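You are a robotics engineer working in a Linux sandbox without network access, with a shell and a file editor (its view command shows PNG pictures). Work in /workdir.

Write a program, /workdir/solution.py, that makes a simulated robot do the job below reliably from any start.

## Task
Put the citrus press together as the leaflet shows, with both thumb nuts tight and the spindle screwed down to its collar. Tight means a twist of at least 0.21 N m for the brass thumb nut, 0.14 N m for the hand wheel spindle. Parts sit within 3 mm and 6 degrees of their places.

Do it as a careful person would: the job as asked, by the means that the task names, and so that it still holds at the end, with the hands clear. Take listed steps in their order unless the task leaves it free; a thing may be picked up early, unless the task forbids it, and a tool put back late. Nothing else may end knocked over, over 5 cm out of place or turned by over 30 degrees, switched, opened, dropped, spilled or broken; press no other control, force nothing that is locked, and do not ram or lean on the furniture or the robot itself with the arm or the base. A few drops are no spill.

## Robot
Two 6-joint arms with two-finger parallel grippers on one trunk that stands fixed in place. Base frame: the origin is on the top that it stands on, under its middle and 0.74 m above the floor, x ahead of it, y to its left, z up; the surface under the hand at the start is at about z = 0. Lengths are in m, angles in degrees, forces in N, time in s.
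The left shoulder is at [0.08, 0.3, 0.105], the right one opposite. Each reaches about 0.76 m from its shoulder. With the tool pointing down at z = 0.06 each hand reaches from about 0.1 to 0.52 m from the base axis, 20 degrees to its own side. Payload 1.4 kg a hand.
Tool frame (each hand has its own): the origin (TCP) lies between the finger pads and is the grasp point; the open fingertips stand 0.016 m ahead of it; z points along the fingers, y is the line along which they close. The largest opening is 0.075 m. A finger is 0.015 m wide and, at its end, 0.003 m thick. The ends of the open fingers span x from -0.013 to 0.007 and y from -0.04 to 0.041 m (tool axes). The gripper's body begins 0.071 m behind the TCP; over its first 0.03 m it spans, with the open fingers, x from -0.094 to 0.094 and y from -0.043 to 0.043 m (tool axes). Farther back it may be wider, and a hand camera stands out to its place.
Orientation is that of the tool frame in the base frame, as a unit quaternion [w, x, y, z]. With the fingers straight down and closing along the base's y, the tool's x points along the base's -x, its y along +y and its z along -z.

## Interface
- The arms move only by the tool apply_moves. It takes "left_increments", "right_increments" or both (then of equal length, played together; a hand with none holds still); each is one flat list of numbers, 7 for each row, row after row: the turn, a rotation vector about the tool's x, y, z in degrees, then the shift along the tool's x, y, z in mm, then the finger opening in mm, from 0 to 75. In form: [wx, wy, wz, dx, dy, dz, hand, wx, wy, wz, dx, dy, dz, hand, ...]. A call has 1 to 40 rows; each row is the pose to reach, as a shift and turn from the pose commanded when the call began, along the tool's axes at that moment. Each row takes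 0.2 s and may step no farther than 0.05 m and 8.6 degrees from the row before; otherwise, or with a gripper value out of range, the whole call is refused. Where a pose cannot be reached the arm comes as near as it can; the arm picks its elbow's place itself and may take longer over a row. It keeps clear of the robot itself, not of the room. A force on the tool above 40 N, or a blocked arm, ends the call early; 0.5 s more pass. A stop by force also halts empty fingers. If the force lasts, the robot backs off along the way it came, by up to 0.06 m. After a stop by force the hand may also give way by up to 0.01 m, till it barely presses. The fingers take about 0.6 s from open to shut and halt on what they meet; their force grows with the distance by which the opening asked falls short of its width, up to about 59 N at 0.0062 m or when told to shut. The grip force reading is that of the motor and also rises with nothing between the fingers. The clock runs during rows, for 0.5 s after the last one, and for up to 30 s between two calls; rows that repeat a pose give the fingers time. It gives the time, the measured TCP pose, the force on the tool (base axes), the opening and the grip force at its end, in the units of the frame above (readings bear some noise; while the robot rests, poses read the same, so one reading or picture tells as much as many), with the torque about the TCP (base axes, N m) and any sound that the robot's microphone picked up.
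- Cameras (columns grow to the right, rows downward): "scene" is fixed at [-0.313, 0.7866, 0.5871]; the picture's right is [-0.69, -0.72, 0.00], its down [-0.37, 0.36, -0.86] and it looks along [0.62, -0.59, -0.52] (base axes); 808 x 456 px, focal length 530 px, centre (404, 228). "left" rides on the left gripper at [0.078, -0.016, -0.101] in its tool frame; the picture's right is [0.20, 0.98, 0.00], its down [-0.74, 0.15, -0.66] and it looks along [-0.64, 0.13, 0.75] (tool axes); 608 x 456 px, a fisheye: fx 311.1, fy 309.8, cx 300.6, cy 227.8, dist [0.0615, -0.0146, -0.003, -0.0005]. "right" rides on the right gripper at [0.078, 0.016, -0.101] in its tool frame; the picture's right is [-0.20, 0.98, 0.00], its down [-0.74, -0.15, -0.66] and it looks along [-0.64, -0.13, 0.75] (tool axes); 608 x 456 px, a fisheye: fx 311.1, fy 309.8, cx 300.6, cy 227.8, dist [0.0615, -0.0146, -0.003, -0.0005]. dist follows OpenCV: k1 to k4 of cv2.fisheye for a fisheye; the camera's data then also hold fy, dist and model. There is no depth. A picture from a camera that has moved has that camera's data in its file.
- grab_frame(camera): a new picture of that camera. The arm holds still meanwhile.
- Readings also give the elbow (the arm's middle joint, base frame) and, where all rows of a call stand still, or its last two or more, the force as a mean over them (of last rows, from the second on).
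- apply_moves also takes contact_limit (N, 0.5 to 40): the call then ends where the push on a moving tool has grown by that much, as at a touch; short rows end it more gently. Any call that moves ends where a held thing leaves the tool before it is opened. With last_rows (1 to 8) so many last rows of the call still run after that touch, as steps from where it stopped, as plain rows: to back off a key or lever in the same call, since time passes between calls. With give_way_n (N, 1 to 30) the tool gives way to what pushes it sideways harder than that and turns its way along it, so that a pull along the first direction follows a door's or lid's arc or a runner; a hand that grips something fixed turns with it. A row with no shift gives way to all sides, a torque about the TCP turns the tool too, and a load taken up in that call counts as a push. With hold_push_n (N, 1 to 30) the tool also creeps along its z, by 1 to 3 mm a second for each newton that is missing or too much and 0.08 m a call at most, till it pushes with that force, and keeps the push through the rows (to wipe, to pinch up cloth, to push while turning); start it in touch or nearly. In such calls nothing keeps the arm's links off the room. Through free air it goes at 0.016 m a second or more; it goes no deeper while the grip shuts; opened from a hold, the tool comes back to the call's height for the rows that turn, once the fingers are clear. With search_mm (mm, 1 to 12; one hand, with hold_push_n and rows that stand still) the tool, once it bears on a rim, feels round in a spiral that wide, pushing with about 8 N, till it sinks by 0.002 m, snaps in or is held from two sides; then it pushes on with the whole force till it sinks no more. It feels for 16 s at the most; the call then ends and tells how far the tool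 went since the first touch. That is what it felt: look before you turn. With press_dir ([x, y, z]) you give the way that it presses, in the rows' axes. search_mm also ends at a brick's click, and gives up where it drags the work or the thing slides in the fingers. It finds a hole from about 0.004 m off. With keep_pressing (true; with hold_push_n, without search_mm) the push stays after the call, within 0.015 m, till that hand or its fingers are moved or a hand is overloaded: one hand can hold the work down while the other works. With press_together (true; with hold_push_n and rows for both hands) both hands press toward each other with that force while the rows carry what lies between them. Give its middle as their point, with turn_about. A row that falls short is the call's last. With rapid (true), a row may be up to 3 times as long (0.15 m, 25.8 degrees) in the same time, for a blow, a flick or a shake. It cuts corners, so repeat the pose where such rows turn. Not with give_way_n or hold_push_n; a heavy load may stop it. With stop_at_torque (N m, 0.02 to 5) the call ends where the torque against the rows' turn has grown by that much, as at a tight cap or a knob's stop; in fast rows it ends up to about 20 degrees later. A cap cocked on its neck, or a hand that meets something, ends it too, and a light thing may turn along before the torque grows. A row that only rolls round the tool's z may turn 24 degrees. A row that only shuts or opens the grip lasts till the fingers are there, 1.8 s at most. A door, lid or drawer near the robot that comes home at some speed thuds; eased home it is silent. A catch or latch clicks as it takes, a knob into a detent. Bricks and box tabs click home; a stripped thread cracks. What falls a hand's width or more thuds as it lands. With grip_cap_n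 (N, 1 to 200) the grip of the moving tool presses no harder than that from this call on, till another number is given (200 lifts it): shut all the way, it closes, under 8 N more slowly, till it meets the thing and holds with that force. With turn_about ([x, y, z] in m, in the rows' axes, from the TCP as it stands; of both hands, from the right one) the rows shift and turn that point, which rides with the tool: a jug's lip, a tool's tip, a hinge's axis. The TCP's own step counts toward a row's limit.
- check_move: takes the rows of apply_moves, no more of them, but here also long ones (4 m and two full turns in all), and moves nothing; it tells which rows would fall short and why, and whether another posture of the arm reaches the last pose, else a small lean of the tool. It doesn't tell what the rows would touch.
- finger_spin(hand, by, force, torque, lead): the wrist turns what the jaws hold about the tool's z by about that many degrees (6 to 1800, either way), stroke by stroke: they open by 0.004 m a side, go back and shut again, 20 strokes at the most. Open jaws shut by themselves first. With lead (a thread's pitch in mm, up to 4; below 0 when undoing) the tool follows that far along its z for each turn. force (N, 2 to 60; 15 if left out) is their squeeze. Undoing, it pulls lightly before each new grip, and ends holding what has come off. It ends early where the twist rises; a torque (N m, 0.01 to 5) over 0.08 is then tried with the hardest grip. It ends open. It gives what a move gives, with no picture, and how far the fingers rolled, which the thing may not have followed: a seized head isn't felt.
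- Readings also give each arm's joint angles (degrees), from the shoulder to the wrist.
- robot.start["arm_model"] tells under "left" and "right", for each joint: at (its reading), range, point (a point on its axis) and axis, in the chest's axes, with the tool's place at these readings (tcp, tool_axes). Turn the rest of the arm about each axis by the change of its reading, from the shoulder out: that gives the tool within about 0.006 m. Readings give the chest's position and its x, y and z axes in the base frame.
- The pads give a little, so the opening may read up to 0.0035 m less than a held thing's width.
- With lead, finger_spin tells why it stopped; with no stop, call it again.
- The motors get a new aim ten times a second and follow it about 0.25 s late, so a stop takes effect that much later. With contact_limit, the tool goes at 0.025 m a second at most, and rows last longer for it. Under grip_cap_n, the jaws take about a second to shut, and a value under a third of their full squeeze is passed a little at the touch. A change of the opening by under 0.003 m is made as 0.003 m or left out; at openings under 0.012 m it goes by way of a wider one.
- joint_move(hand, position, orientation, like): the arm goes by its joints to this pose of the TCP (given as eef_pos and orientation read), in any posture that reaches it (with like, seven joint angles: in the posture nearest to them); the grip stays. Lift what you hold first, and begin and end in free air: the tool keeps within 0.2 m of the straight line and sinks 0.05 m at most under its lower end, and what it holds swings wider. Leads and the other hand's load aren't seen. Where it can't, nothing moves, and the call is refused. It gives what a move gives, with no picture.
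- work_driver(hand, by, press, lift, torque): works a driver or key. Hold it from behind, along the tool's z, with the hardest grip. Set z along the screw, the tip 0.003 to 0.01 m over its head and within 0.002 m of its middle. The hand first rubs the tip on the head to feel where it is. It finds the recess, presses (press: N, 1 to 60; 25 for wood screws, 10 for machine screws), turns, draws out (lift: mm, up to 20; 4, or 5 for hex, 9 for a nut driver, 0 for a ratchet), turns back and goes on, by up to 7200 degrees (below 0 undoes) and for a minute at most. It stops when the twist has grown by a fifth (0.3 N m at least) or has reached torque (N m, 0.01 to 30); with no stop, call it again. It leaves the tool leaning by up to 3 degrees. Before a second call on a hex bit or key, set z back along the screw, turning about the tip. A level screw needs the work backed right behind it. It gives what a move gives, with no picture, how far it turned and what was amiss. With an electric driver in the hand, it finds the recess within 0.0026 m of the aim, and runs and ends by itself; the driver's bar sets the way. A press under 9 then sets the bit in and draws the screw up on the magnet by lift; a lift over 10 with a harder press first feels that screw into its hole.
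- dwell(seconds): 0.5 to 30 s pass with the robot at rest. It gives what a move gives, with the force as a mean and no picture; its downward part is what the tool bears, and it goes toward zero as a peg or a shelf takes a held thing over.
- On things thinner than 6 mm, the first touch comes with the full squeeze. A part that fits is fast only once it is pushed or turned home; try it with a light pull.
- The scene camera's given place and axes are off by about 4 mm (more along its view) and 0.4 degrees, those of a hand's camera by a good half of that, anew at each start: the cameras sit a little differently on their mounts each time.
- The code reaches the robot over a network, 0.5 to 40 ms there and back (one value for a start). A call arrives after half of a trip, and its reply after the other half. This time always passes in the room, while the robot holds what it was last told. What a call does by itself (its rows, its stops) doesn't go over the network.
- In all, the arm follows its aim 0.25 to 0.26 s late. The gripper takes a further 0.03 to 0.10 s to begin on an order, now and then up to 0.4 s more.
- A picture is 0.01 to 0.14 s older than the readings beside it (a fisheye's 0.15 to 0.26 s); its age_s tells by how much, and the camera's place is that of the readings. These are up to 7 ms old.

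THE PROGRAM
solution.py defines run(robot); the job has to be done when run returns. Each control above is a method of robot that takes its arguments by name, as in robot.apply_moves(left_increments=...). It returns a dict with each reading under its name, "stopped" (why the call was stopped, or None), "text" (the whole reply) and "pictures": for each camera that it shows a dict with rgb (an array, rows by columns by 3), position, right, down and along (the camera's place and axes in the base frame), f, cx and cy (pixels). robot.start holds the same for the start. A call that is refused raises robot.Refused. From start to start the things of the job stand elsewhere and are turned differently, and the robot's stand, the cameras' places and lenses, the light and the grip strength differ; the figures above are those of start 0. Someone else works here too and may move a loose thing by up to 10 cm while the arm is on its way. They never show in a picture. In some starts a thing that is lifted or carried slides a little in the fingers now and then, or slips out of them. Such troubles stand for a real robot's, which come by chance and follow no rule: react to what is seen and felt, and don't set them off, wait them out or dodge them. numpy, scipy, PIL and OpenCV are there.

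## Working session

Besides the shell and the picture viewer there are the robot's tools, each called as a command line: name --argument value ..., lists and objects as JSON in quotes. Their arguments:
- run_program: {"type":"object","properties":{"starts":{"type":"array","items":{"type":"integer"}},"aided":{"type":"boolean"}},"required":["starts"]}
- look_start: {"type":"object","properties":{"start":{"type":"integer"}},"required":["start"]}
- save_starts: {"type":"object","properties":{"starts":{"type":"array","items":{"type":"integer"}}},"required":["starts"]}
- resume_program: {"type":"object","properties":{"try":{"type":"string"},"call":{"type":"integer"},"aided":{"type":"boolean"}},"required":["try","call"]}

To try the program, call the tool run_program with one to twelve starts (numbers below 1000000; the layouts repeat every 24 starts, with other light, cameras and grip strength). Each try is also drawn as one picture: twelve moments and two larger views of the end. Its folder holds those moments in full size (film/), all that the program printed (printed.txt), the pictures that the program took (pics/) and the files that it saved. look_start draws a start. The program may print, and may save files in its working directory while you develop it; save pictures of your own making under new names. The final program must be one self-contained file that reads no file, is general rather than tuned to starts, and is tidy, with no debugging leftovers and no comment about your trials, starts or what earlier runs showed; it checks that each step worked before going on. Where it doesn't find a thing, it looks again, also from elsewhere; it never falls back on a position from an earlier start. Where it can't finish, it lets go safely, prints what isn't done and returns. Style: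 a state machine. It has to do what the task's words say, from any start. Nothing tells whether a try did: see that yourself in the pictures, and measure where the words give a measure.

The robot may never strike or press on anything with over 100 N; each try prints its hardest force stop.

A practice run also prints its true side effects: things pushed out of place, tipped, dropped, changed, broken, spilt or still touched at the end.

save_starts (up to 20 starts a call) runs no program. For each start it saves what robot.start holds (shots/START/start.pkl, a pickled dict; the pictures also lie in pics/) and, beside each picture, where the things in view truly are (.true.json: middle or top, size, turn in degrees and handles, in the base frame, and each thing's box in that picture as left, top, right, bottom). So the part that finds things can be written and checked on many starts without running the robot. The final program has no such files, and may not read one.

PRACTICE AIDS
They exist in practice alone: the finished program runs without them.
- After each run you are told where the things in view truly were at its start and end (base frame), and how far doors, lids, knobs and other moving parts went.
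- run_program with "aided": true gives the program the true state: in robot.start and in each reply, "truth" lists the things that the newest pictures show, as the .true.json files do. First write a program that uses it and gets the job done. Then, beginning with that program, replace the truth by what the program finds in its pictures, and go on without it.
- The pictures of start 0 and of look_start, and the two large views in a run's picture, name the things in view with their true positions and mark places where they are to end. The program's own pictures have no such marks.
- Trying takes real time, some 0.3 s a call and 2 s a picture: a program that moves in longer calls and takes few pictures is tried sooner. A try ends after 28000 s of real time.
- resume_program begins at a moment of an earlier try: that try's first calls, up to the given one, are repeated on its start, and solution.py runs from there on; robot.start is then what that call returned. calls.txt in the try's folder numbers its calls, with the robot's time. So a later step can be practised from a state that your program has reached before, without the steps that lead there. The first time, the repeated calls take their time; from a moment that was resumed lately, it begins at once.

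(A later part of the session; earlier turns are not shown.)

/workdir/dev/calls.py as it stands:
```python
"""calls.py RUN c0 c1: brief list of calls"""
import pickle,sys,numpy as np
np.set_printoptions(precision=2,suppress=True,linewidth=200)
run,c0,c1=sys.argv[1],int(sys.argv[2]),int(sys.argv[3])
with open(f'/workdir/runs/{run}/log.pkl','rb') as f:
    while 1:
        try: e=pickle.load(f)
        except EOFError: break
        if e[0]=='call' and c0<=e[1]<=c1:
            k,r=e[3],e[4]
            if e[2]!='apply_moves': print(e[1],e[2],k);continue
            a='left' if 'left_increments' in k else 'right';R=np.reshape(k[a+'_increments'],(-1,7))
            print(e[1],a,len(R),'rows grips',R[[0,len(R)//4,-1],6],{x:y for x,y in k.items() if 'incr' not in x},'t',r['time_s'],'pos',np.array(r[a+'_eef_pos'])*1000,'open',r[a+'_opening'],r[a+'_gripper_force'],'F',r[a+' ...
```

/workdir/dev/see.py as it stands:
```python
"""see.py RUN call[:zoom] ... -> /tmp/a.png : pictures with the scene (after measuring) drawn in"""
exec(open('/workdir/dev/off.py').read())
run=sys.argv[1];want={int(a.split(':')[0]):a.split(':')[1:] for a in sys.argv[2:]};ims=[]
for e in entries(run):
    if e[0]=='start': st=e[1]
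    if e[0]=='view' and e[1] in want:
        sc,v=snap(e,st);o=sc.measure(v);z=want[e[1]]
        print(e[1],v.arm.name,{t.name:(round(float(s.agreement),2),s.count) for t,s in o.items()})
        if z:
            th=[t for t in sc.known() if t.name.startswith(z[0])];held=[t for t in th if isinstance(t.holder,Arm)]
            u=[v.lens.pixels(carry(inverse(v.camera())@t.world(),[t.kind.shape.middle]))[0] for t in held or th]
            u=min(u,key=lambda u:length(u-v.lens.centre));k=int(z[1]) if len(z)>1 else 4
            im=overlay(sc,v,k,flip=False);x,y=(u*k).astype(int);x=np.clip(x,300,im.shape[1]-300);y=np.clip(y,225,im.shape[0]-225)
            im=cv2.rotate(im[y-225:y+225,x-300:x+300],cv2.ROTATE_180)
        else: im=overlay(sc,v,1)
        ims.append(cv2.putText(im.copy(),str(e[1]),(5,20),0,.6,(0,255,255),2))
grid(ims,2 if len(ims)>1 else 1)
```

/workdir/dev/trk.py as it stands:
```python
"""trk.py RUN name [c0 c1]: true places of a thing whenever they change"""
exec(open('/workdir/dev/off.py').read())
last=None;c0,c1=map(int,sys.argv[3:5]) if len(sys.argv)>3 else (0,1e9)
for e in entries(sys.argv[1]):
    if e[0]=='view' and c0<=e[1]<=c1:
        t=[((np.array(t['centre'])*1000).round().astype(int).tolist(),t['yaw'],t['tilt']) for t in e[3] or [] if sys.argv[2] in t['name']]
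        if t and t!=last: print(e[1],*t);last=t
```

run_program --starts '[54,56,58,61,64,67,68,72,73,77,79,86]' --aided true

```text
start 54: the program ran to its end; ended at 1894 s after 685 calls; force stops 0; side effects: none; picture: runs/023_start54/film.png
truly, at the start (base frame, m): press base middle [0.317, 0.231, 0.121], turned -104.0 degrees; steel juice cup middle [0.174, 0.331, 0.025], turned -154.0 degrees; yellow pulp sieve middle [0.137, 0.448, 0.013], turned 107.0 degrees; funnel cradle middle [0.33, 0.44, 0.006], turned -90.0 degrees; press funnel middle [0.143, 0.008, 0.022], turned 20.0 degrees; orange reamer cone middle [0.072, -0.097, 0.021], turned -83.0 degrees; press dome middle [0.299, 0.049, 0.029], turned -80.0 degrees; green yoke middle [0.41, 0.471, 0.007], turned -87.0 degrees; long black sleeve middle [0.539, 0.076, 0.055], turned -119.0 degrees; long black sleeve middle [0.514, 0.03, 0.055], turned -119.0 degrees; hand wheel spindle middle [0.328, -0.26, 0.016], turned -60.0 degrees; brass thumb nut middle [0.293, -0.138, 0.008], turned -54.0 degrees; brass thumb nut middle [0.491, 0.163, 0.008], turned -151.0 degrees; leaflet middle [0.564, 0.422, 0.133], turned -93.0 degrees; beech peg board middle [0.509, 0.022, 0.025], turned -119.0 degrees
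truly, at the end (base frame, m): press base middle [0.317, 0.231, 0.121], turned -104.0 degrees; steel juice cup middle [0.318, 0.231, 0.043], turned 132.0 degrees; yellow pulp sieve middle [0.318, 0.23, 0.067], turned 2.0 degrees; funnel cradle middle [0.317, 0.23, 0.118], turned -104.0 degrees; press funnel middle [0.317, 0.231, 0.118], turned 96.0 degrees; press dome middle [0.317, 0.231, 0.159], turned -79.0 degrees; green yoke middle [0.317, 0.231, 0.221], turned 76.0 degrees; long black sleeve middle [0.299, 0.161, 0.169], turned -127.0 degrees; long black sleeve middle [0.335, 0.3, 0.169], turned -119.0 degrees; hand wheel spindle middle [0.317, 0.231, 0.229], turned -64.0 degrees; brass thumb nut middle [0.335, 0.3, 0.236], turned 30.0 degrees; brass thumb nut middle [0.299, 0.161, 0.236], turned 136.0 degrees
deliver: the nut is not in the hand
Looking again for the nut.
The press is put together.
time 1894 cpu 91 left []

start 56: the program ran to its end; ended at 1028 s after 340 calls; force stops 0; side effects: none; picture: runs/023_start56/film.png
truly, at the start (base frame, m): press base middle [0.372, 0.182, 0.121], turned -90.0 degrees; steel juice cup middle [0.27, 0.344, 0.025], turned -161.0 degrees; yellow pulp sieve middle [0.223, 0.12, 0.013], turned -11.0 degrees; funnel cradle middle [0.096, 0.498, 0.006], turned -5.0 degrees; press funnel middle [0.23, 0.229, 0.022], turned -123.0 degrees; orange reamer cone middle [0.243, -0.113, 0.021], turned 74.0 degrees; press dome middle [0.356, -0.257, 0.029], turned -106.0 degrees; green yoke middle [0.387, 0.492, 0.007], turned -82.0 degrees; long black sleeve middle [0.457, 0.029, 0.055], turned -94.0 degrees; long black sleeve middle [0.453, -0.023, 0.055], turned -94.0 degrees; hand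 wheel spindle middle [0.515, -0.017, 0.015], turned -174.0 degrees; brass thumb nut middle [0.179, 0.023, 0.008], turned -18.0 degrees; leaflet middle [0.561, 0.502, 0.133], turned -88.0 degrees; beech peg board middle [0.452, -0.032, 0.025], turned -94.0 degrees
truly, at the end (base frame, m): press base middle [0.372, 0.182, 0.121], turned -90.0 degrees; steel juice cup middle [0.44, -0.034, 0.027], turned 35.0 degrees; yellow pulp sieve middle [0.223, 0.12, 0.013], turned -11.0 degrees; funnel cradle middle [0.096, 0.498, 0.006], turned -5.0 degrees; press funnel middle [0.23, 0.229, 0.022], turned -123.0 degrees; orange reamer cone middle [0.243, -0.113, 0.021], turned 74.0 degrees; press dome middle [0.356, -0.257, 0.029], turned -106.0 degrees; green yoke middle [0.387, 0.492, 0.007], turned -82.0 degrees; long black sleeve middle [0.487, 0.025, 0.055], turned -81.0 degrees; long black sleeve middle [0.495, -0.027, 0.055], turned -81.0 degrees; hand wheel spindle middle [0.533, -0.009, 0.016], turned 154.0 degrees; brass thumb nut middle [0.179, 0.023, 0.008], turned -18.0 degrees; brass thumb nut middle [0.257, -0.031, 0.008], turned -173.0 degrees
deliver: the cup is not in the hand
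Looking again for the cup.
Looking again for the cup.
Looking again for the cup.
reach: the fingers do not get round the cup
Looking again for the cup.
Looking again for the cup.
Looking again for the cup.
Looking again for the cup.
reach: the fingers do not get round the cup
Looking again for the cup.
Looking again for the cup.
Not done: cup, sieve, cradle, funnel, cone, dome, sleeve, sleeve, yoke, nut, nut, spindle
time 1028 cpu 199 left ['cup', 'sieve']

start 58: the program ran to its end; ended at 1834 s after 666 calls; force stops 0; side effects: none; picture: runs/023_start58/film.png
truly, at the start (base frame, m): press base middle [0.344, -0.13, 0.121], turned 74.0 degrees; steel juice cup middle [0.13, -0.037, 0.025], turned 138.0 degrees; yellow pulp sieve middle [0.159, 0.135, 0.013], turned -31.0 degrees; funnel cradle middle [0.344, 0.173, 0.006], turned -83.0 degrees; press funnel middle [0.126, -0.42, 0.022], turned 63.0 degrees; orange reamer cone middle [0.421, -0.51, 0.021], turned 150.0 degrees; press dome middle [0.245, -0.521, 0.029], turned 122.0 degrees; green yoke middle [0.429, 0.104, 0.007], turned -88.0 degrees; long black sleeve middle [0.414, -0.298, 0.055], turned -106.0 degrees; long black sleeve middle [0.4, -0.348, 0.055], turned -106.0 degrees; hand wheel spindle middle [0.477, -0.277, 0.016], turned -136.0 degrees; brass thumb nut middle [0.295, -0.301, 0.008], turned 163.0 degrees; brass thumb nut middle [0.217, -0.349, 0.008], turned 115.0 degrees; beech peg board middle [0.397, -0.358, 0.025], turned -106.0 degrees; leaflet middle [0.579, 0.132, 0.133], turned -95.0 degrees; gold top knob middle [0.42, 0.545, 0.022], turned 90.0 degrees
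truly, at the end (base frame, m): press base middle [0.344, -0.13, 0.121], turned 74.0 degrees; steel juice cup middle [0.345, -0.13, 0.043], turned 153.0 degrees; yellow pulp sieve middle [0.345, -0.129, 0.067], turned -83.0 degrees; funnel cradle middle [0.344, -0.129, 0.118], turned -106.0 degrees; press funnel middle [0.344, -0.129, 0.118], turned 111.0 degrees; press dome middle [0.343, -0.129, 0.159], turned -120.0 degrees; green yoke middle [0.343, -0.13, 0.221], turned -106.0 degrees; long black sleeve middle [0.323, -0.199, 0.169], turned -114.0 degrees; long black sleeve middle [0.363, -0.061, 0.169], turned -83.0 degrees; hand wheel spindle middle [0.343, -0.13, 0.229], turned -123.0 degrees; brass thumb nut middle [0.363, -0.061, 0.236], turned 153.0 degrees; brass thumb nut middle [0.324, -0.199, 0.236], turned -146.0 degrees; blue tasting glass middle [0.23, 0.575, 0.033], turned 90.0 degrees
deliver: the sieve is not in the hand
Looking again for the sieve.
deliver: the dome is not in the hand
Looking again for the dome.
deliver: the spindle is not in the hand
Looking again for the spindle.
The press is put together.
time 1834 cpu 97 left []

start 61: the program ran to its end; ended at 1783 s after 664 calls; force stops 0; side effects: none; picture: runs/023_start61/film.png
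truly, at the start (base frame, m): press base middle [0.27, 0.122, 0.121], turned -91.0 degrees; steel juice cup middle [0.264, 0.296, 0.025], turned 30.0 degrees; yellow pulp sieve middle [0.168, 0.388, 0.013], turned 4.0 degrees; funnel cradle middle [0.277, 0.499, 0.006], turned -94.0 degrees; press funnel middle [0.248, -0.096, 0.022], turned -163.0 degrees; press dome middle [0.345, -0.259, 0.029], turned -106.0 degrees; green yoke middle [0.375, 0.452, 0.007], turned 90.0 degrees; long black sleeve middle [0.425, -0.01, 0.055], turned -67.0 degrees; long black sleeve middle [0.445, -0.058, 0.055], turned -67.0 degrees; hand wheel spindle middle [0.13, 0.047, 0.016], turned 127.0 degrees; brass thumb nut middle [0.396, 0.094, 0.008], turned -158.0 degrees; brass thumb nut middle [0.248, -0.303, 0.008], turned -48.0 degrees; leaflet middle [0.546, 0.431, 0.133], turned -90.0 degrees; beech peg board middle [0.449, -0.067, 0.025], turned -67.0 degrees
truly, at the end (base frame, m): press base middle [0.27, 0.122, 0.121], turned -91.0 degrees; steel juice cup middle [0.269, 0.121, 0.043], turned -99.0 degrees; yellow pulp sieve middle [0.27, 0.121, 0.067], turned 33.0 degrees; funnel cradle middle [0.27, 0.122, 0.118], turned -91.0 degrees; press funnel middle [0.27, 0.121, 0.118], turned -58.0 degrees; press dome middle [0.269, 0.121, 0.159], turned -77.0 degrees; green yoke middle [0.269, 0.121, 0.221], turned -91.0 degrees; long black sleeve middle [0.268, 0.05, 0.169], turned -23.0 degrees; long black sleeve middle [0.271, 0.193, 0.169], turned -111.0 degrees; hand wheel spindle middle [0.269, 0.121, 0.229], turned -81.0 degrees; brass thumb nut middle [0.268, 0.05, 0.236], turned -156.0 degrees; brass thumb nut middle [0.271, 0.194, 0.236], turned 2.0 degrees
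deliver: the cradle is not in the hand
Looking again for the cradle.
deliver: the left hand finds no way there for the cradle
deliver: the left hand finds no way there for the cradle
deliver: the funnel is not in the hand
Looking again for the funnel.
deliver: the yoke is not in the hand
Looking again for the yoke.
The press is put together.
time 1783 cpu 92 left []

start 64: the program ran to its end; ended at 1960 s after 709 calls; force stops 0; side effects: none; picture: runs/023_start64/film.png
truly, at the start (base frame, m): press base middle [0.372, 0.021, 0.121], turned 6.0 degrees; steel juice cup middle [0.292, 0.231, 0.025], turned -84.0 degrees; yellow pulp sieve middle [0.181, 0.264, 0.013], turned -138.0 degrees; funnel cradle middle [0.315, 0.376, 0.006], turned -114.0 degrees; press funnel middle [0.144, 0.009, 0.022], turned 76.0 degrees; orange reamer cone middle [0.44, -0.404, 0.021], turned -118.0 degrees; press dome middle [0.174, -0.244, 0.029], turned -95.0 degrees; green yoke middle [0.433, 0.281, 0.007], turned 85.0 degrees; long black sleeve middle [0.347, -0.162, 0.055], turned -90.0 degrees; long black sleeve middle [0.348, -0.214, 0.055], turned -90.0 degrees; hand wheel spindle middle [0.398, -0.168, 0.021], turned 170.0 degrees; brass thumb nut middle [0.23, -0.037, 0.008], turned -20.0 degrees; brass thumb nut middle [0.505, -0.079, 0.008], turned -178.0 degrees; beech peg board middle [0.348, -0.224, 0.025], turned -90.0 degrees; leaflet middle [0.577, 0.365, 0.133], turned -90.0 degrees
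truly, at the end (base frame, m): press base middle [0.372, 0.021, 0.121], turned 6.0 degrees; steel juice cup middle [0.371, 0.02, 0.043], turned -154.0 degrees; yellow pulp sieve middle [0.372, 0.021, 0.067], turned 130.0 degrees; funnel cradle middle [0.371, 0.02, 0.118], turned -174.0 degrees; press funnel middle [0.372, 0.021, 0.118], turned 138.0 degrees; press dome middle [0.37, 0.021, 0.159], turned -89.0 degrees; green yoke middle [0.373, 0.021, 0.221], turned 5.0 degrees; long black sleeve middle [0.3, 0.014, 0.169], turned 41.0 degrees; long black sleeve middle [0.443, 0.027, 0.169], turned -47.0 degrees; hand wheel spindle middle [0.373, 0.021, 0.229], turned -91.0 degrees; brass thumb nut middle [0.3, 0.014, 0.236], turned 24.0 degrees; brass thumb nut middle [0.443, 0.028, 0.236], turned 115.0 degrees
deliver: the sleeve is not in the hand
Looking again for the sleeve.
deliver: the nut is not in the hand
Looking again for the nut.
line_up: the right arm cannot reach there
Looking again for the nut.
reach: there is no room for the hand at the spindle
The press is put together.
time 1960 cpu 136 left []

start 67: the program ran to its end; ended at 1878 s after 715 calls; force stops 0; side effects: none; picture: runs/023_start67/film.png
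truly, at the start (base frame, m): press base middle [0.392, -0.045, 0.121], turned -164.0 degrees; yellow pulp sieve middle [0.206, 0.091, 0.013], turned -112.0 degrees; funnel cradle middle [0.32, 0.284, 0.006], turned -93.0 degrees; press funnel middle [0.168, -0.057, 0.022], turned -2.0 degrees; orange reamer cone middle [0.14, -0.166, 0.021], turned 8.0 degrees; press dome middle [0.318, -0.209, 0.029], turned -71.0 degrees; green yoke middle [0.401, 0.204, 0.007], turned -91.0 degrees; long black sleeve middle [0.408, -0.235, 0.055], turned -93.0 degrees; long black sleeve middle [0.405, -0.287, 0.055], turned -93.0 degrees; hand wheel spindle middle [0.212, -0.309, 0.016], turned 174.0 degrees; brass thumb nut middle [0.228, -0.142, 0.008], turned 8.0 degrees; brass thumb nut middle [0.506, -0.165, 0.008], turned -38.0 degrees; beech peg board middle [0.405, -0.297, 0.025], turned -93.0 degrees; leaflet middle [0.553, 0.286, 0.133], turned -85.0 degrees; gold top knob middle [0.42, 0.645, 0.022], turned 90.0 degrees; green tasting glass middle [0.33, 0.675, 0.033], turned 90.0 degrees
truly, at the end (base frame, m): press base middle [0.392, -0.046, 0.121], turned -164.0 degrees; steel juice cup middle [0.392, -0.046, 0.043], turned 76.0 degrees; yellow pulp sieve middle [0.391, -0.046, 0.067], turned -168.0 degrees; funnel cradle middle [0.392, -0.045, 0.118], turned -164.0 degrees; press funnel middle [0.392, -0.045, 0.118], turned -19.0 degrees; press dome middle [0.392, -0.045, 0.159], turned -24.0 degrees; green yoke middle [0.391, -0.045, 0.221], turned -164.0 degrees; long black sleeve middle [0.461, -0.026, 0.169], turned -30.0 degrees; long black sleeve middle [0.323, -0.065, 0.169], turned -7.0 degrees; hand wheel spindle middle [0.391, -0.045, 0.229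], turned -123.0 degrees; brass thumb nut middle [0.461, -0.026, 0.236], turned 33.0 degrees; brass thumb nut middle [0.323, -0.065, 0.236], turned 11.0 degrees
deliver: the cup is not in the hand
Looking again for the cup.
Looking again for the cup.
Looking again for the sieve.
deliver: the cone is not in the hand
recover: the right arm was stopped (right hand out of reach, approached as far as the arm can: row 7 (row 7: joint 4 at its end (1 is at the shoulder); short by 0.007 m and 0.0 degrees))
Looking again for the cone.
deliver: the spindle is not in the hand
Looking again for the spindle.
The press is put together.
time 1878 cpu 123 left []

start 68: the program ran to its end; ended at 2093 s after 703 calls; force stops 0; side effects: none; picture: runs/023_start68/film.png
truly, at the start (base frame, m): press base middle [0.315, 0.271, 0.121], turned -90.0 degrees; steel juice cup middle [0.293, 0.553, 0.025], turned 171.0 degrees; yellow pulp sieve middle [0.16, 0.27, 0.013], turned 11.0 degrees; funnel cradle middle [0.074, 0.508, 0.006], turned -13.0 degrees; press funnel middle [0.14, 0.124, 0.022], turned -175.0 degrees; orange reamer cone middle [0.36, -0.176, 0.021], turned 28.0 degrees; press dome middle [0.354, -0.081, 0.029], turned -87.0 degrees; green yoke middle [0.44, 0.458, 0.007], turned 85.0 degrees; long black sleeve middle [0.497, 0.166, 0.055], turned -109.0 degrees; long black sleeve middle [0.48, 0.117, 0.055], turned -109.0 degrees; hand wheel spindle middle [0.335, 0.063, 0.016], turned -81.0 degrees; brass thumb nut middle [0.234, 0.02, 0.008], turned 0.0 degrees; brass thumb nut middle [0.439, 0.286, 0.008], turned -71.0 degrees; beech peg board middle [0.476, 0.107, 0.025], turned -109.0 degrees; leaflet middle [0.596, 0.565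, 0.133], turned -89.0 degrees
truly, at the end (base frame, m): press base middle [0.315, 0.271, 0.121], turned -90.0 degrees; steel juice cup middle [0.315, 0.271, 0.043], turned -15.0 degrees; yellow pulp sieve middle [0.316, 0.271, 0.067], turned 4.0 degrees; funnel cradle middle [0.315, 0.271, 0.118], turned -90.0 degrees; press funnel middle [0.314, 0.271, 0.118], turned -16.0 degrees; orange reamer cone middle [0.315, 0.27, 0.147], turned 95.0 degrees; press dome middle [0.314, 0.271, 0.159], turned -34.0 degrees; green yoke middle [0.314, 0.272, 0.221], turned 90.0 degrees; long black sleeve middle [0.315, 0.199, 0.169], turned 153.0 degrees; long black sleeve middle [0.315, 0.343, 0.169], turned -98.0 degrees; hand wheel spindle middle [0.314, 0.272, 0.229], turned -79.0 degrees; brass thumb nut middle [0.315, 0.343, 0.236], turned 30.0 degrees; brass thumb nut middle [0.315, 0.199, 0.236], turned -1.0 degrees
grasp: the left arm was stopped (stopped in row 6 (left hand): the held thing left the tool; the commanded pose is now the measured one)
Looking again for the cup.
deliver: the funnel is not in the hand
Looking again for the funnel.
Looking again for the funnel.
deliver: the sleeve is not in the hand
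Looking again for the sleeve.
reach: the fingers do not get round the sleeve
Looking again for the sleeve.
Looking again for the sleeve.
Looking again for the sleeve.
The press is put together.
time 2093 cpu 199 left []

start 72: the program ran to its end; ended at 958 s after 399 calls; force stops 1, the hardest at 40 N; side effects: none; picture: runs/023_start72/film.png
truly, at the start (base frame, m): press base middle [0.307, 0.029, 0.121], turned -95.0 degrees; steel juice cup middle [0.166, 0.151, 0.025], turned 4.0 degrees; yellow pulp sieve middle [0.282, 0.266, 0.013], turned -61.0 degrees; funnel cradle middle [0.167, 0.446, 0.006], turned -10.0 degrees; press funnel middle [0.138, -0.082, 0.022], turned -130.0 degrees; orange reamer cone middle [0.458, 0.072, 0.021], turned -145.0 degrees; press dome middle [0.346, -0.336, 0.029], turned 41.0 degrees; green yoke middle [0.417, 0.273, 0.007], turned -109.0 degrees; long black sleeve middle [0.419, -0.08, 0.055], turned -89.0 degrees; long black sleeve middle [0.42, -0.132, 0.055], turned -89.0 degrees; hand wheel spindle middle [0.22, -0.296, 0.016], turned -31.0 degrees; brass thumb nut middle [0.125, 0.09, 0.008], turned 0.0 degrees; brass thumb nut middle [0.589, 0.008, 0.008], turned 73.0 degrees; beech peg board middle [0.42, -0.142, 0.025], turned -89.0 degrees; leaflet middle [0.585, 0.399, 0.133], turned -93.0 degrees
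truly, at the end (base frame, m): press base middle [0.303, 0.154, 0.121], turned -115.0 degrees; steel juice cup middle [0.197, 0.053, 0.025], turned -135.0 degrees; yellow pulp sieve middle [0.291, 0.527, 0.013], turned 16.0 degrees; funnel cradle middle [0.167, 0.446, 0.006], turned -10.0 degrees; press funnel middle [0.138, -0.082, 0.022], turned -130.0 degrees; orange reamer cone middle [0.465, 0.066, 0.021], turned -139.0 degrees; press dome middle [0.346, -0.336, 0.029], turned 41.0 degrees; green yoke middle [0.426, 0.263, 0.007], turned -99.0 degrees; long black sleeve middle [0.419, -0.08, 0.055], turned -89.0 degrees; long black sleeve middle [0.42, -0.132, 0.055], turned -89.0 degrees; hand wheel spindle middle [0.22, -0.296, 0.016], turned -31.0 degrees; brass thumb nut middle [0.125, 0.09, 0.008], turned 0.0 degrees; brass thumb nut middle [0.589, 0.008, 0.008], turned 73.0 degrees
deliver: the cup is not in the hand
Looking again for the cup.
lower: the cup does not go down
lower: the cup does not go down
lower: the cup does not go down
reach: the left arm was stopped (stopped in row 11 (left hand): the arm was blocked (hand on something outside); the commanded pose is now the measured one)
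Looking again for the cup.
check: the cup does not sit as it should
check: the cup does not sit as it should
check: the cup does not sit as it should
check: the left arm was stopped (stopped in row 4 (left hand): the force on the tool passed its limit at 40 N (the readings are from after the stop); the commanded pose is now the measured one)
check: the cup does not sit as it should
Not done: cup, sieve, cradle, funnel, cone, dome, sleeve, sleeve, yoke, nut, nut, spindle
time 958 cpu 119 left ['cup', 'sieve']

start 73: the program ran to its end; ended at 2003 s after 734 calls; force stops 0; side effects: none; picture: runs/023_start73/film.png
truly, at the start (base frame, m): press base middle [0.434, 0.142, 0.121], turned -13.0 degrees; steel juice cup middle [0.218, 0.3, 0.025], turned 153.0 degrees; yellow pulp sieve middle [0.155, 0.162, 0.013], turned -33.0 degrees; funnel cradle middle [0.335, 0.364, 0.006], turned 79.0 degrees; press funnel middle [0.272, 0.2, 0.022], turned 7.0 degrees; orange reamer cone middle [0.193, 0.061, 0.021], turned 148.0 degrees; press dome middle [0.28, -0.277, 0.029], turned 61.0 degrees; green yoke middle [0.434, 0.544, 0.007], turned -92.0 degrees; long black sleeve middle [0.488, -0.038, 0.055], turned -108.0 degrees; long black sleeve middle [0.472, -0.088, 0.055], turned -108.0 degrees; hand wheel spindle middle [0.315, 0.01, 0.016], turned -124.0 degrees; brass thumb nut middle [0.327, -0.115, 0.008], turned 162.0 degrees; brass thumb nut middle [0.087, 0.001, 0.008], turned 86.0 degrees; beech peg board middle [0.469, -0.097, 0.025], turned -108.0 degrees; leaflet middle [0.587, 0.456, 0.133], turned -91.0 degrees
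truly, at the end (base frame, m): press base middle [0.434, 0.142, 0.121], turned -14.0 degrees; steel juice cup middle [0.433, 0.142, 0.043], turned -15.0 degrees; yellow pulp sieve middle [0.433, 0.141, 0.067], turned 179.0 degrees; funnel cradle middle [0.434, 0.142, 0.118], turned -14.0 degrees; press funnel middle [0.434, 0.142, 0.118], turned -35.0 degrees; orange reamer cone middle [0.433, 0.143, 0.147], turned -136.0 degrees; press dome middle [0.434, 0.142, 0.159], turned 115.0 degrees; green yoke middle [0.433, 0.142, 0.221], turned 166.0 degrees; long black sleeve middle [0.364, 0.159, 0.169], turned -89.0 degrees; long black sleeve middle [0.504, 0.124, 0.169], turned -74.0 degrees; hand wheel spindle middle [0.433, 0.142, 0.229], turned -100.0 degrees; brass thumb nut middle [0.364, 0.159, 0.236], turned -142.0 degrees; brass thumb nut middle [0.504, 0.125, 0.236], turned -144.0 degrees
deliver: the cup is not in the hand
recover: the left arm was stopped (left hand out of reach, approached as far as the arm can: row 3 (row 3: joint 4 at its end (1 is at the shoulder); short by 0.012 m and 0.0 degrees))
Looking again for the cup.
Looking again for the cup.
deliver: the nut is not in the hand
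Looking again for the nut.
The press is put together.
time 2003 cpu 114 left []

start 77: the program ran to its end; ended at 2117 s after 807 calls; force stops 0; side effects: none; picture: runs/023_start77/film.png
truly, at the start (base frame, m): press base middle [0.486, 0.036, 0.121], turned -34.0 degrees; steel juice cup middle [0.299, 0.143, 0.025], turned 115.0 degrees; yellow pulp sieve middle [0.551, 0.172, 0.013], turned 148.0 degrees; funnel cradle middle [0.58, 0.374, 0.006], turned -111.0 degrees; press funnel middle [0.366, 0.317, 0.022], turned -17.0 degrees; orange reamer cone middle [0.047, 0.101, 0.021], turned 168.0 degrees; press dome middle [0.335, -0.08, 0.029], turned -169.0 degrees; green yoke middle [0.671, 0.273, 0.007], turned -126.0 degrees; long black sleeve middle [0.241, 0.066, 0.055], turned -113.0 degrees; long black sleeve middle [0.221, 0.018, 0.055], turned -113.0 degrees; hand wheel spindle middle [0.248, -0.175, 0.016], turned -29.0 degrees; brass thumb nut middle [0.068, -0.169, 0.008], turned -45.0 degrees; brass thumb nut middle [0.425, -0.063, 0.008], turned -116.0 degrees; beech peg board middle [0.217, 0.009, 0.025], turned -113.0 degrees; leaflet middle [0.808, 0.186, 0.133], turned -137.0 degrees
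truly, at the end (base frame, m): press base middle [0.486, 0.036, 0.121], turned -34.0 degrees; steel juice cup middle [0.485, 0.037, 0.043], turned 99.0 degrees; yellow pulp sieve middle [0.486, 0.036, 0.067], turned 159.0 degrees; funnel cradle middle [0.486, 0.036, 0.118], turned 146.0 degrees; press funnel middle [0.485, 0.037, 0.118], turned -126.0 degrees; press dome middle [0.485, 0.036, 0.159], turned -120.0 degrees; green yoke middle [0.487, 0.036, 0.221], turned 147.0 degrees; long black sleeve middle [0.426, 0.076, 0.169], turned -72.0 degrees; long black sleeve middle [0.546, -0.004, 0.169], turned 139.0 degrees; hand wheel spindle middle [0.487, 0.036, 0.229], turned -75.0 degrees; brass thumb nut middle [0.546, -0.004, 0.236], turned 34.0 degrees; brass thumb nut middle [0.426, 0.076, 0.236], turned -104.0 degrees
deliver: the cup is not in the hand
Looking again for the cup.
deliver: the sieve is not in the hand
Looking again for the sieve.
lower: the nut does not go down
reach: the left arm was stopped (left hand out of reach, approached as far as the arm can: row 10 (row 10: the arm would meet the robot's body; short by 0.004 m and 0.0 degrees))
The press is put together.
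time 2117 cpu 157 left []

start 79: the program ran to its end; ended at 1900 s after 707 calls; force stops 0; side effects: none; picture: runs/023_start79/film.png
truly, at the start (base frame, m): press base middle [0.311, 0.098, 0.121], turned -89.0 degrees; steel juice cup middle [0.19, 0.216, 0.025], turned 135.0 degrees; yellow pulp sieve middle [0.199, 0.473, 0.013], turned 37.0 degrees; funnel cradle middle [0.353, 0.351, 0.006], turned -92.0 degrees; press funnel middle [0.543, -0.075, 0.022], turned -45.0 degrees; orange reamer cone middle [0.122, 0.061, 0.021], turned -85.0 degrees; press dome middle [0.277, -0.399, 0.029], turned 151.0 degrees; green yoke middle [0.451, 0.444, 0.007], turned 93.0 degrees; long black sleeve middle [0.364, -0.131, 0.055], turned -80.0 degrees; long black sleeve middle [0.373, -0.182, 0.055], turned -80.0 degrees; hand wheel spindle middle [0.44, 0.041, 0.016], turned -11.0 degrees; brass thumb nut middle [0.213, 0.036, 0.008], turned -8.0 degrees; brass thumb nut middle [0.232, -0.269, 0.008], turned 24.0 degrees; beech peg board middle [0.374, -0.192, 0.025], turned -80.0 degrees; leaflet middle [0.587, 0.355, 0.133], turned -90.0 degrees
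truly, at the end (base frame, m): press base middle [0.311, 0.098, 0.121], turned -90.0 degrees; steel juice cup middle [0.31, 0.098, 0.043], turned 19.0 degrees; yellow pulp sieve middle [0.31, 0.097, 0.067], turned -30.0 degrees; funnel cradle middle [0.31, 0.099, 0.118], turned -89.0 degrees; press funnel middle [0.31, 0.098, 0.118], turned 94.0 degrees; press dome middle [0.312, 0.098, 0.159], turned -103.0 degrees; green yoke middle [0.31, 0.098, 0.221], turned 90.0 degrees; long black sleeve middle [0.31, 0.17, 0.169], turned 57.0 degrees; long black sleeve middle [0.311, 0.026, 0.169], turned -65.0 degrees; hand wheel spindle middle [0.31, 0.098, 0.229], turned -37.0 degrees; brass thumb nut middle [0.311, 0.026, 0.236], turned 66.0 degrees; brass thumb nut middle [0.31, 0.17, 0.236], turned 68.0 degrees
deliver: the cone is not in the hand
Looking again for the cone.
grasp: the fingers have not closed on the cone as they should
Looking again for the cone.
Looking again for the cone.
grasp: the fingers have not closed on the dome as they should
deliver: the sleeve is not in the hand
Looking again for the sleeve.
The press is put together.
time 1900 cpu 125 left []

start 86: the program ran to its end; ended at 1966 s after 688 calls; force stops 0; side effects: none; picture: runs/023_start86/film.png
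truly, at the start (base frame, m): press base middle [0.321, 0.262, 0.121], turned -89.0 degrees; steel juice cup middle [0.145, 0.377, 0.025], turned -153.0 degrees; yellow pulp sieve middle [0.479, 0.269, 0.013], turned 26.0 degrees; funnel cradle middle [0.104, 0.529, 0.006], turned -54.0 degrees; orange reamer cone middle [0.061, 0.126, 0.021], turned 119.0 degrees; press dome middle [0.305, 0.093, 0.029], turned 115.0 degrees; green yoke middle [0.364, 0.592, 0.007], turned 97.0 degrees; long black sleeve middle [0.442, 0.087, 0.055], turned -107.0 degrees; long black sleeve middle [0.427, 0.037, 0.055], turned -107.0 degrees; hand wheel spindle middle [0.494, -0.049, 0.016], turned 29.0 degrees; brass thumb nut middle [0.292, 0.449, 0.008], turned -54.0 degrees; brass thumb nut middle [0.225, -0.134, 0.008], turned 42.0 degrees; beech peg board middle [0.424, 0.027, 0.025], turned -107.0 degrees; leaflet middle [0.541, 0.598, 0.133], turned -100.0 degrees
truly, at the end (base frame, m): press base middle [0.32, 0.262, 0.121], turned -89.0 degrees; steel juice cup middle [0.322, 0.262, 0.043], turned 114.0 degrees; yellow pulp sieve middle [0.322, 0.262, 0.067], turned 79.0 degrees; funnel cradle middle [0.32, 0.263, 0.118], turned 91.0 degrees; press funnel middle [0.32, 0.262, 0.118], turned 109.0 degrees; orange reamer cone middle [0.321, 0.262, 0.147], turned -113.0 degrees; press dome middle [0.322, 0.263, 0.159], turned 108.0 degrees; green yoke middle [0.32, 0.263, 0.221], turned 91.0 degrees; long black sleeve middle [0.321, 0.191, 0.169], turned -120.0 degrees; long black sleeve middle [0.319, 0.334, 0.169], turned -92.0 degrees; hand wheel spindle middle [0.32, 0.263, 0.229], turned -126.0 degrees; brass thumb nut middle [0.321, 0.19, 0.236], turned -47.0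 degrees; brass thumb nut middle [0.32, 0.334, 0.236], turned 72.0 degrees
deliver: the cup is not in the hand
Looking again for the cup.
grasp: the left arm was stopped (stopped in row 11 (left hand): the held thing left the tool; the commanded pose is now the measured one)
Looking again for the cup.
grasp: the left arm was stopped (stopped in row 5 (left hand): the held thing left the tool; the commanded pose is now the measured one)
Looking again for the cradle.
deliver: the funnel is not in the hand
Looking again for the funnel.
grasp: the left arm was stopped (stopped in row 13 (left hand): the held thing left the tool; the commanded pose is now the measured one)
Looking again for the funnel.
grasp: the left arm was stopped (stopped in row 5 (left hand): the held thing left the tool; the commanded pose is now the measured one)
Looking again for the funnel.
grasp: the left arm was stopped (stopped in row 9 (left hand): the held thing left the tool; the commanded pose is now the measured one)
Looking again for the funnel.
The press is put together.
time 1966 cpu 143 left []
```

```bash
cd /workdir; grep -v "^\[[0-9 s]*\]     see" runs/023_start72/dbg.txt | cut -c1-220 | head -120
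```

```text
[0 0s] get_up cpu 1
[4 9s] find_base cpu 1
[45 105s] find_parts cpu 12
[58 151s] choose cpu 26
[58 151s] reach cup right tilt 20 w 56  cpu 26
[66 182s] grasp cpu 27
[67 183s]   gripped cup 55.9 of 56
[69 188s] TEST DROP cup [191.86 152.62  80.32] tilt 20.938881588831716
[71 192s] deliver cpu 27
[71 192s] PRINT deliver: the cup is not in the hand
[71 192s] recover cpu 27
[73 195s] PRINT Looking again for the cup.
[73 195s] search cpu 27
[79 215s] choose cpu 44
[79 215s] reach cup left tilt 2 w 3  cpu 44
[85 250s] grasp cpu 45
[86 251s]   gripped cup 3.4 of 3
[87 255s] deliver cpu 45
[88 255s]   in hand True [-2.6  1.2 -1.4 -1.8  0.4 -1.6]
[90 263s] line_up cpu 45
[91 263s]   in hand True [-2.6  1.4 -1.5 -1.9  0.5 -2.1]
[91 263s]   miss 56.02 sd [0.27 0.3  0.41]
[97 281s]   in hand True [-2.8  1.  -1.6 -1.9  0.3 -2. ]
[97 281s]   miss 47.92 sd [0.35 0.37 0.39]
[103 296s]   in hand True [-2.8  1.  -1.6 -1.9  0.3 -2. ]
[103 296s]   miss 40.75 sd [0.9  0.52 0.57]
[108 311s] lower cpu 48
[109 315s]   sink 4 radius 0 -> 10.69 [-30.91  32.85]
[111 326s]   sink 4 radius 1.2 -> 11.57 [-28.31  32.  ]
[113 337s]   sink 4 radius 2.2 -> 11.27 [-29.33  31.93]
[115 348s]   sink 4 radius 3.2 -> 10.89 [-29.19  32.22]
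[115 348s] PRINT lower: the cup does not go down
[115 348s] recover cpu 49
[115 348s] retreat cpu 49
[115 348s] deliver cpu 49
[116 348s]   in hand True [-2.8  1.  -1.6 -1.9  0.4 -1.9]
[118 354s] line_up cpu 50
[119 354s]   in hand True [-2.7  1.9 -1.5 -1.8  0.4 -2.2]
[119 354s]   miss 11.86 sd [0.52 0.44 0.48]
[125 364s]   in hand True [-2.7  2.  -1.5 -1.8  0.4 -2.3]
[125 364s]   miss 6.77 sd [0.5  0.42 0.4 ]
[131 372s]   in hand True [-2.8  2.  -1.5 -1.8  0.4 -2.3]
[131 372s]   miss 6.69 sd [0.49 0.41 0.38]
[136 380s] lower cpu 53
[137 382s]   sink 4 radius 0 -> 6.56 [ 0.59 -5.97]
[139 389s]   sink 4 radius 1.2 -> 6.56 [ 0.56 -5.04]
[141 396s]   sink 4 radius 2.2 -> 6.51 [ 0.74 -5.18]
[143 403s]   sink 4 radius 3.2 -> 7.16 [ 0.9  -6.81]
[143 403s] PRINT lower: the cup does not go down
[143 403s] recover cpu 53
[143 403s] retreat cpu 53
[144 404s] deliver cpu 53
[145 404s]   in hand True [-2.6  2.1 -1.4 -1.8  0.4 -2.1]
[147 410s] line_up cpu 54
[148 410s]   in hand True [-2.5  2.3 -1.4 -1.9  0.3 -2. ]
[148 410s]   miss 18.41 sd [0.48 0.41 0.41]
[154 422s]   in hand True [-2.5  2.4 -1.4 -1.9  0.4 -2. ]
[154 422s]   miss 21.07 sd [0.47 0.41 0.39]
[160 433s]   in hand True [-2.5  2.4 -1.4 -1.9  0.4 -2. ]
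[160 433s]   miss 19.77 sd [0.46 0.4  0.38]
[165 445s] lower cpu 57
[166 447s]   sink 4 radius 0 -> 7.51 [-14.16  11.1 ]
[168 455s]   sink 4 radius 1.2 -> 6.66 [-13.26   7.04]
[169 461s]   sink 4 radius 2.2 -> 5.66 [ 3.85 -1.7 ]
[170 461s]   in hand True [-2.4  2.5 -1.4 -1.8  0.4 -2.1]
[175 470s]   hover [ 8.61 -3.71  6.76]
[176 472s]   sink 0 radius 0 -> 6.91 [ 7.39 -4.88]
[178 480s]   sink 0 radius 1.2 -> 6.57 [ 6.2  -5.15]
[180 487s]   sink 0 radius 2.2 -> 6.76 [ 4.19 -4.82]
[182 494s]   sink 0 radius 3.2 -> 6.54 [ 5.78 -3.85]
[182 494s] PRINT lower: the cup does not go down
[182 494s] recover cpu 58
[182 494s] retreat cpu 58
[183 496s] set_aside cpu 58
[183 496s] deliver cpu 58
[184 496s]   in hand True [-2.5  2.9 -1.4 -1.8  0.4 -2.3]
[185 500s] set_down cpu 59
[186 503s] release cpu 59
[188 507s] choose cpu 59
[188 507s] reach cup left tilt 50 w 3  cpu 59
[196 532s] PRINT reach: the left arm was stopped (stopped in row 11 (left hand): the arm was blocked (hand on something outside); the commanded pose is now the measured one)
[196 532s] recover cpu 60
[198 538s] PRINT Looking again for the cup.
[198 538s] search cpu 60
[211 572s] choose cpu 74
[211 572s] reach cup left tilt 50 w 3  cpu 74
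[226 610s] grasp cpu 76
[227 611s]   gripped cup 3.4 of 3
[228 615s] deliver cpu 76
[229 615s]   in hand True [-0.5  0.2 -1.  -1.3  0.7  1.3]
[231 623s] line_up cpu 76
[232 623s]   in hand True [-0.4 -0.3 -1.1 -1.6  0.7  1.3]
[232 623s]   miss 6.22 sd [0.46 0.48 0.19]
[238 634s]   in hand True [-0.7 -0.3 -0.9 -1.6  0.7  1.5]
[238 634s]   miss 7.73 sd [0.46 0.48 0.19]
[244 645s]   in hand True [-1.  -0.3 -0.6 -1.7  0.6  1.6]
[244 645s]   miss 13.49 sd [0.46 0.47 0.19]
[249 656s] lower cpu 79
[250 658s]   sink 4 radius 0 -> 10.0 [-8.26 10.52]
[252 666s]   sink 4 radius 1.2 -> 6.16 [-8.57 11.85]
[253 672s]   sink 4 radius 2.2 -> 2.46 [-7.98 13.79]
[254 672s]   in hand True [-1.  -0.7 -0.4 -1.5  0.6  1.4]
[259 682s]   hover [-7.67 12.77  1.81]
[259 682s] release cpu 81
[261 686s] check cpu 81
[262 686s]   sits rise -18.1 aside 25.8 tilt 0.2 []
[266 699s]   sits rise -17.8 aside 26.1 tilt 0.0 []
[266 699s] PRINT check: the cup does not sit as it should
[266 699s] recover cpu 83
[268 708s] choose cpu 84
[268 708s] reach cup left tilt 50 w 3  cpu 84
[276 728s] grasp cpu 86
[277 729s]   gripped cup 2.7 of 3
[278 732s] deliver cpu 86
[279 732s]   in hand True [ 0.5  5.8  0.1 -3.5 -0.1  8.8]
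[281 737s] line_up cpu 87
[282 737s]   in hand True [ 0.2  0.1 -0.4 -0.6 -0.2  0.8]
[282 737s]   miss 7.59 sd [0.67 0.44 0.23]
[286 742s]   in hand True [ 0.3  0.2 -0.5 -0.6 -0.1  0.9]
[286 742s]   miss 0.86 sd [0.59 0.43 0.24]
```

View /workdir/runs/023_start72/film.png

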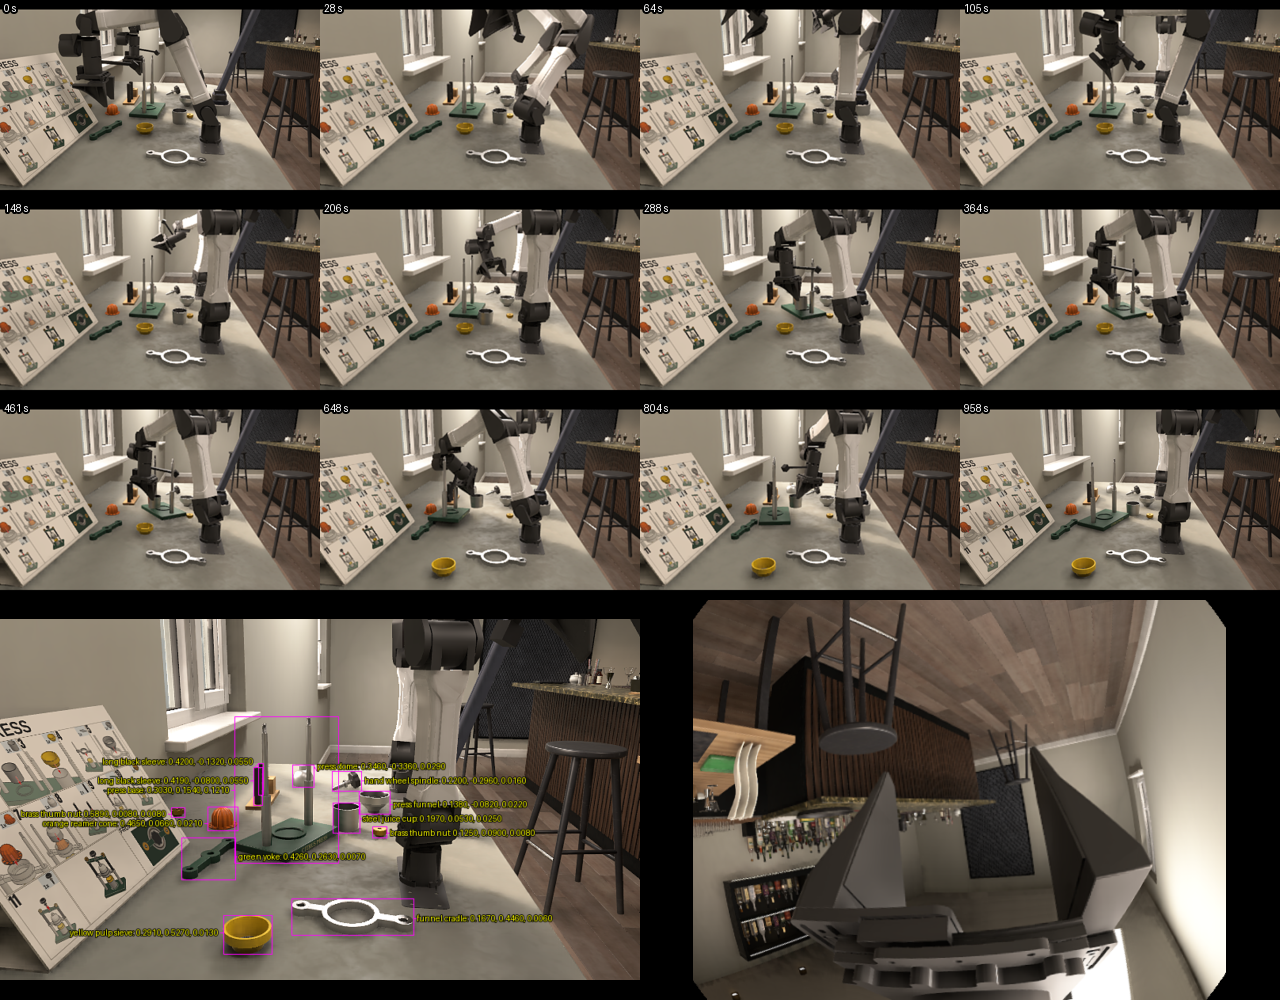

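```bash
cd /workdir; python3 dev/calls.py 023_start72 84 110 | cut -c1-200; sed -n '/\[87 /,/\[103 /p' runs/023_start72/dbg.txt | cut -c1-200; python3 dev/trk.py 023_start72 base 80 110
```

```text
84 left 16 rows grips [17. 23. 23.] {} t 249.8 pos [205.6 187.3  54.5] open 0.0224 0.1 F [0.0, -0.4, 0.2]  []
85 grab_frame {'camera': 'left'}
86 left 3 rows grips [0. 0. 0.] {'grip_cap_n': 55} t 251.3 pos [206.5 186.4  55.3] open 0.0034 58.2 F [0.0, -0.4, 1.7]  []
87 left 14 rows grips [0. 0. 0.] {} t 254.7 pos [205.6 187.8 126.4] open 0.003 59.5 F [0.4, -0.1, -0.9]  []
88 grab_frame {'camera': 'left'}
89 left 21 rows grips [0. 0. 0.] {} t 259.8 pos [387.1 115.9 146.2] open 0.003 59.1 F [-6.4, 4.6, -4.7]  []
90 left 13 rows grips [0. 0. 0.] {} t 262.9 pos [338.9  92.1 113.2] open 0.003 59.1 F [8.4, 13.4, 10.5]  []
91 grab_frame {'camera': 'left'}
92 left 18 rows grips [0. 0. 0.] {} t 267.9 pos [312.2  99.7  96.6] open 0.003 59.0 F [3.9, 14.2, 4.0]  []
93 left 14 rows grips [0. 0. 0.] {} t 271.2 pos [308.4  97.8  93.6] open 0.003 59.4 F [6.9, 12.3, 7.0]  []
94 left 14 rows grips [0. 0. 0.] {} t 274.6 pos [306.2  95.4  88.7] open 0.003 59.2 F [8.2, 10.8, 6.1]  []
95 left 13 rows grips [0. 0. 0.] {} t 277.7 pos [304.6  94.9  87.3] open 0.003 59.1 F [-0.2, 14.7, 1.2]  []
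96 left 13 rows grips [0. 0. 0.] {} t 280.8 pos [302.6  94.5  86.4] open 0.003 59.2 F [0.1, 15.1, 0.3]  []
97 grab_frame {'camera': 'left'}
98 left 13 rows grips [0. 0. 0.] {} t 285.2 pos [261.   89.   88.1] open 0.003 59.0 F [-2.3, 10.6, 1.7]  []
99 left 12 rows grips [0. 0. 0.] {} t 288.1 pos [258.9  89.3  85.8] open 0.003 59.1 F [1.9, 8.6, 2.9]  []
100 left 12 rows grips [0. 0. 0.] {} t 291.1 pos [262.8  88.   87.1] open 0.003 58.8 F [-4.3, 12.2, 0.3]  []
101 left 11 rows grips [0. 0. 0.] {} t 293.8 pos [262.4  87.2  85.8] open 0.003 58.6 F [-1.0, 11.6, 1.0]  []
102 left 11 rows grips [0. 0. 0.] {} t 296.5 pos [262.7  86.   86.2] open 0.003 59.3 F [-5.8, 13.7, -0.1]  []
103 grab_frame {'camera': 'left'}
104 left 11 rows grips [0. 0. 0.] {} t 300.4 pos [262.1  85.8  85.8] open 0.003 58.7 F [-2.6, 11.6, -0.2]  []
105 left 11 rows grips [0. 0. 0.] {} t 303.1 pos [262.4  85.9  86.3] open 0.003 59.4 F [-2.6, 10.8, 2.0]  []
106 left 11 rows grips [0. 0. 0.] {} t 305.9 pos [261.2  85.4  85.8] open 0.003 59.3 F [-5.4, 14.3, -0.7]  []
107 left 11 rows grips [0. 0. 0.] {} t 308.6 pos [261.   85.6  85.7] open 0.003 59.5 F [-3.8, 12.1, 1.8]  []
108 left 11 rows grips [0. 0. 0.] {} t 311.3 pos [261.   85.6  85.9] open 0.003 58.9 F [-4.8, 12.2, -0.1]  []
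109 left 16 rows grips [0. 0. 0.] {} t 315.1 pos [258.9  86.5  84.5] open 0.003 59.2 F [-2.3, 9.5, 2.8]  []
110 left 33 rows grips [0. 0. 0.] {} t 322.2 pos [260.2  87.6  85.1] open 0.003 58.7 F [-4.5, 11.5, 1.7]  []
[87 255s] deliver cpu 45
[88 255s]     see 88 l cup:0.58
[88 255s]     see 88 l base:0.42 leaf:0.67 yoke:0.69 siev:0.75 cone:0.48 nut:0.61 crad:0.47
[88 255s]   in hand True [-2.6  1.2 -1.4 -1.8  0.4 -1.6]
[90 263s] line_up cpu 45
[91 263s]     see 91 l cup:0.51
[91 263s]     see 91 l cup:0.51
[91 263s]     see 91 l cup:0.51
[91 263s]     see 91 l cup:0.51
[91 263s]     see 91 l base:0.15 leaf:0.45 peg :0.41 yoke:0.15 cone:0.19 slee:0.86 slee:0.71 dome:0.16
[91 263s]     see 91 l base:0.28
[91 263s]     see 91 l base:0.52
[91 263s]   in hand True [-2.6  1.4 -1.5 -1.9  0.5 -2.1]
[91 263s]   miss 56.02 sd [0.27 0.3  0.41]
[97 281s]     see 97 l cup:0.32
[97 281s]     see 97 l cup:0.32
[97 281s]     see 97 l cup:0.32
[97 281s]     see 97 l cup:0.31
[97 281s]     see 97 l base:0.22 leaf:0.50 peg :0.08 yoke:0.61 siev:0.83 cone:0.46 dome:0.19
[97 281s]     see 97 l base:0.21
[97 281s]     see 97 l base:0.27
[97 281s]     see 97 l base:0.33
[97 281s]     see 97 l base:0.57
[97 281s]   in hand True [-2.8  1.  -1.6 -1.9  0.3 -2. ]
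[97 281s]   miss 47.92 sd [0.35 0.37 0.39]
[103 296s]     see 103 l cup:0.29
82 ([307, 29, 121], -95.0, 0)
91 ([296, 34, 121], -88.0, 0)
97 ([274, 36, 121], -74.0, 0)
103 ([242, 30, 121], -53.0, 0)
```

```bash
cd /workdir; python3 dev/see.py 023_start72 88 91 97 103
```

```text
88 left {'base': (0.42, 427), 'leaflet': (0.67, 48), 'yoke': (0.68, 57), 'sieve': (0.72, 34), 'cone': (0.47, 62), 'nut': (0.61, 34), 'cradle': (0.47, 238), 'cup': (0.58, 221)}
91 left {'base': (0.14, 485), 'leaflet': (0.45, 187), 'peg board': (0.42, 201), 'yoke': (0.15, 224), 'cone': (0.2, 58), 'sleeve': (0.72, 33), 'cup': (0.53, 179), 'dome': (0.16, 25)}
97 left {'base': (0.21, 483), 'leaflet': (0.5, 165), 'peg board': (0.08, 90), 'yoke': (0.61, 202), 'sieve': (0.83, 105), 'cone': (0.46, 22), 'cup': (0.32, 200), 'dome': (0.19, 46)}
103 left {'base': (0.12, 444), 'leaflet': (0.51, 110), 'peg board': (0.12, 122), 'yoke': (0.66, 183), 'sieve': (0.73, 150), 'funnel': (0.7, 51), 'cup': (0.29, 221)}
```

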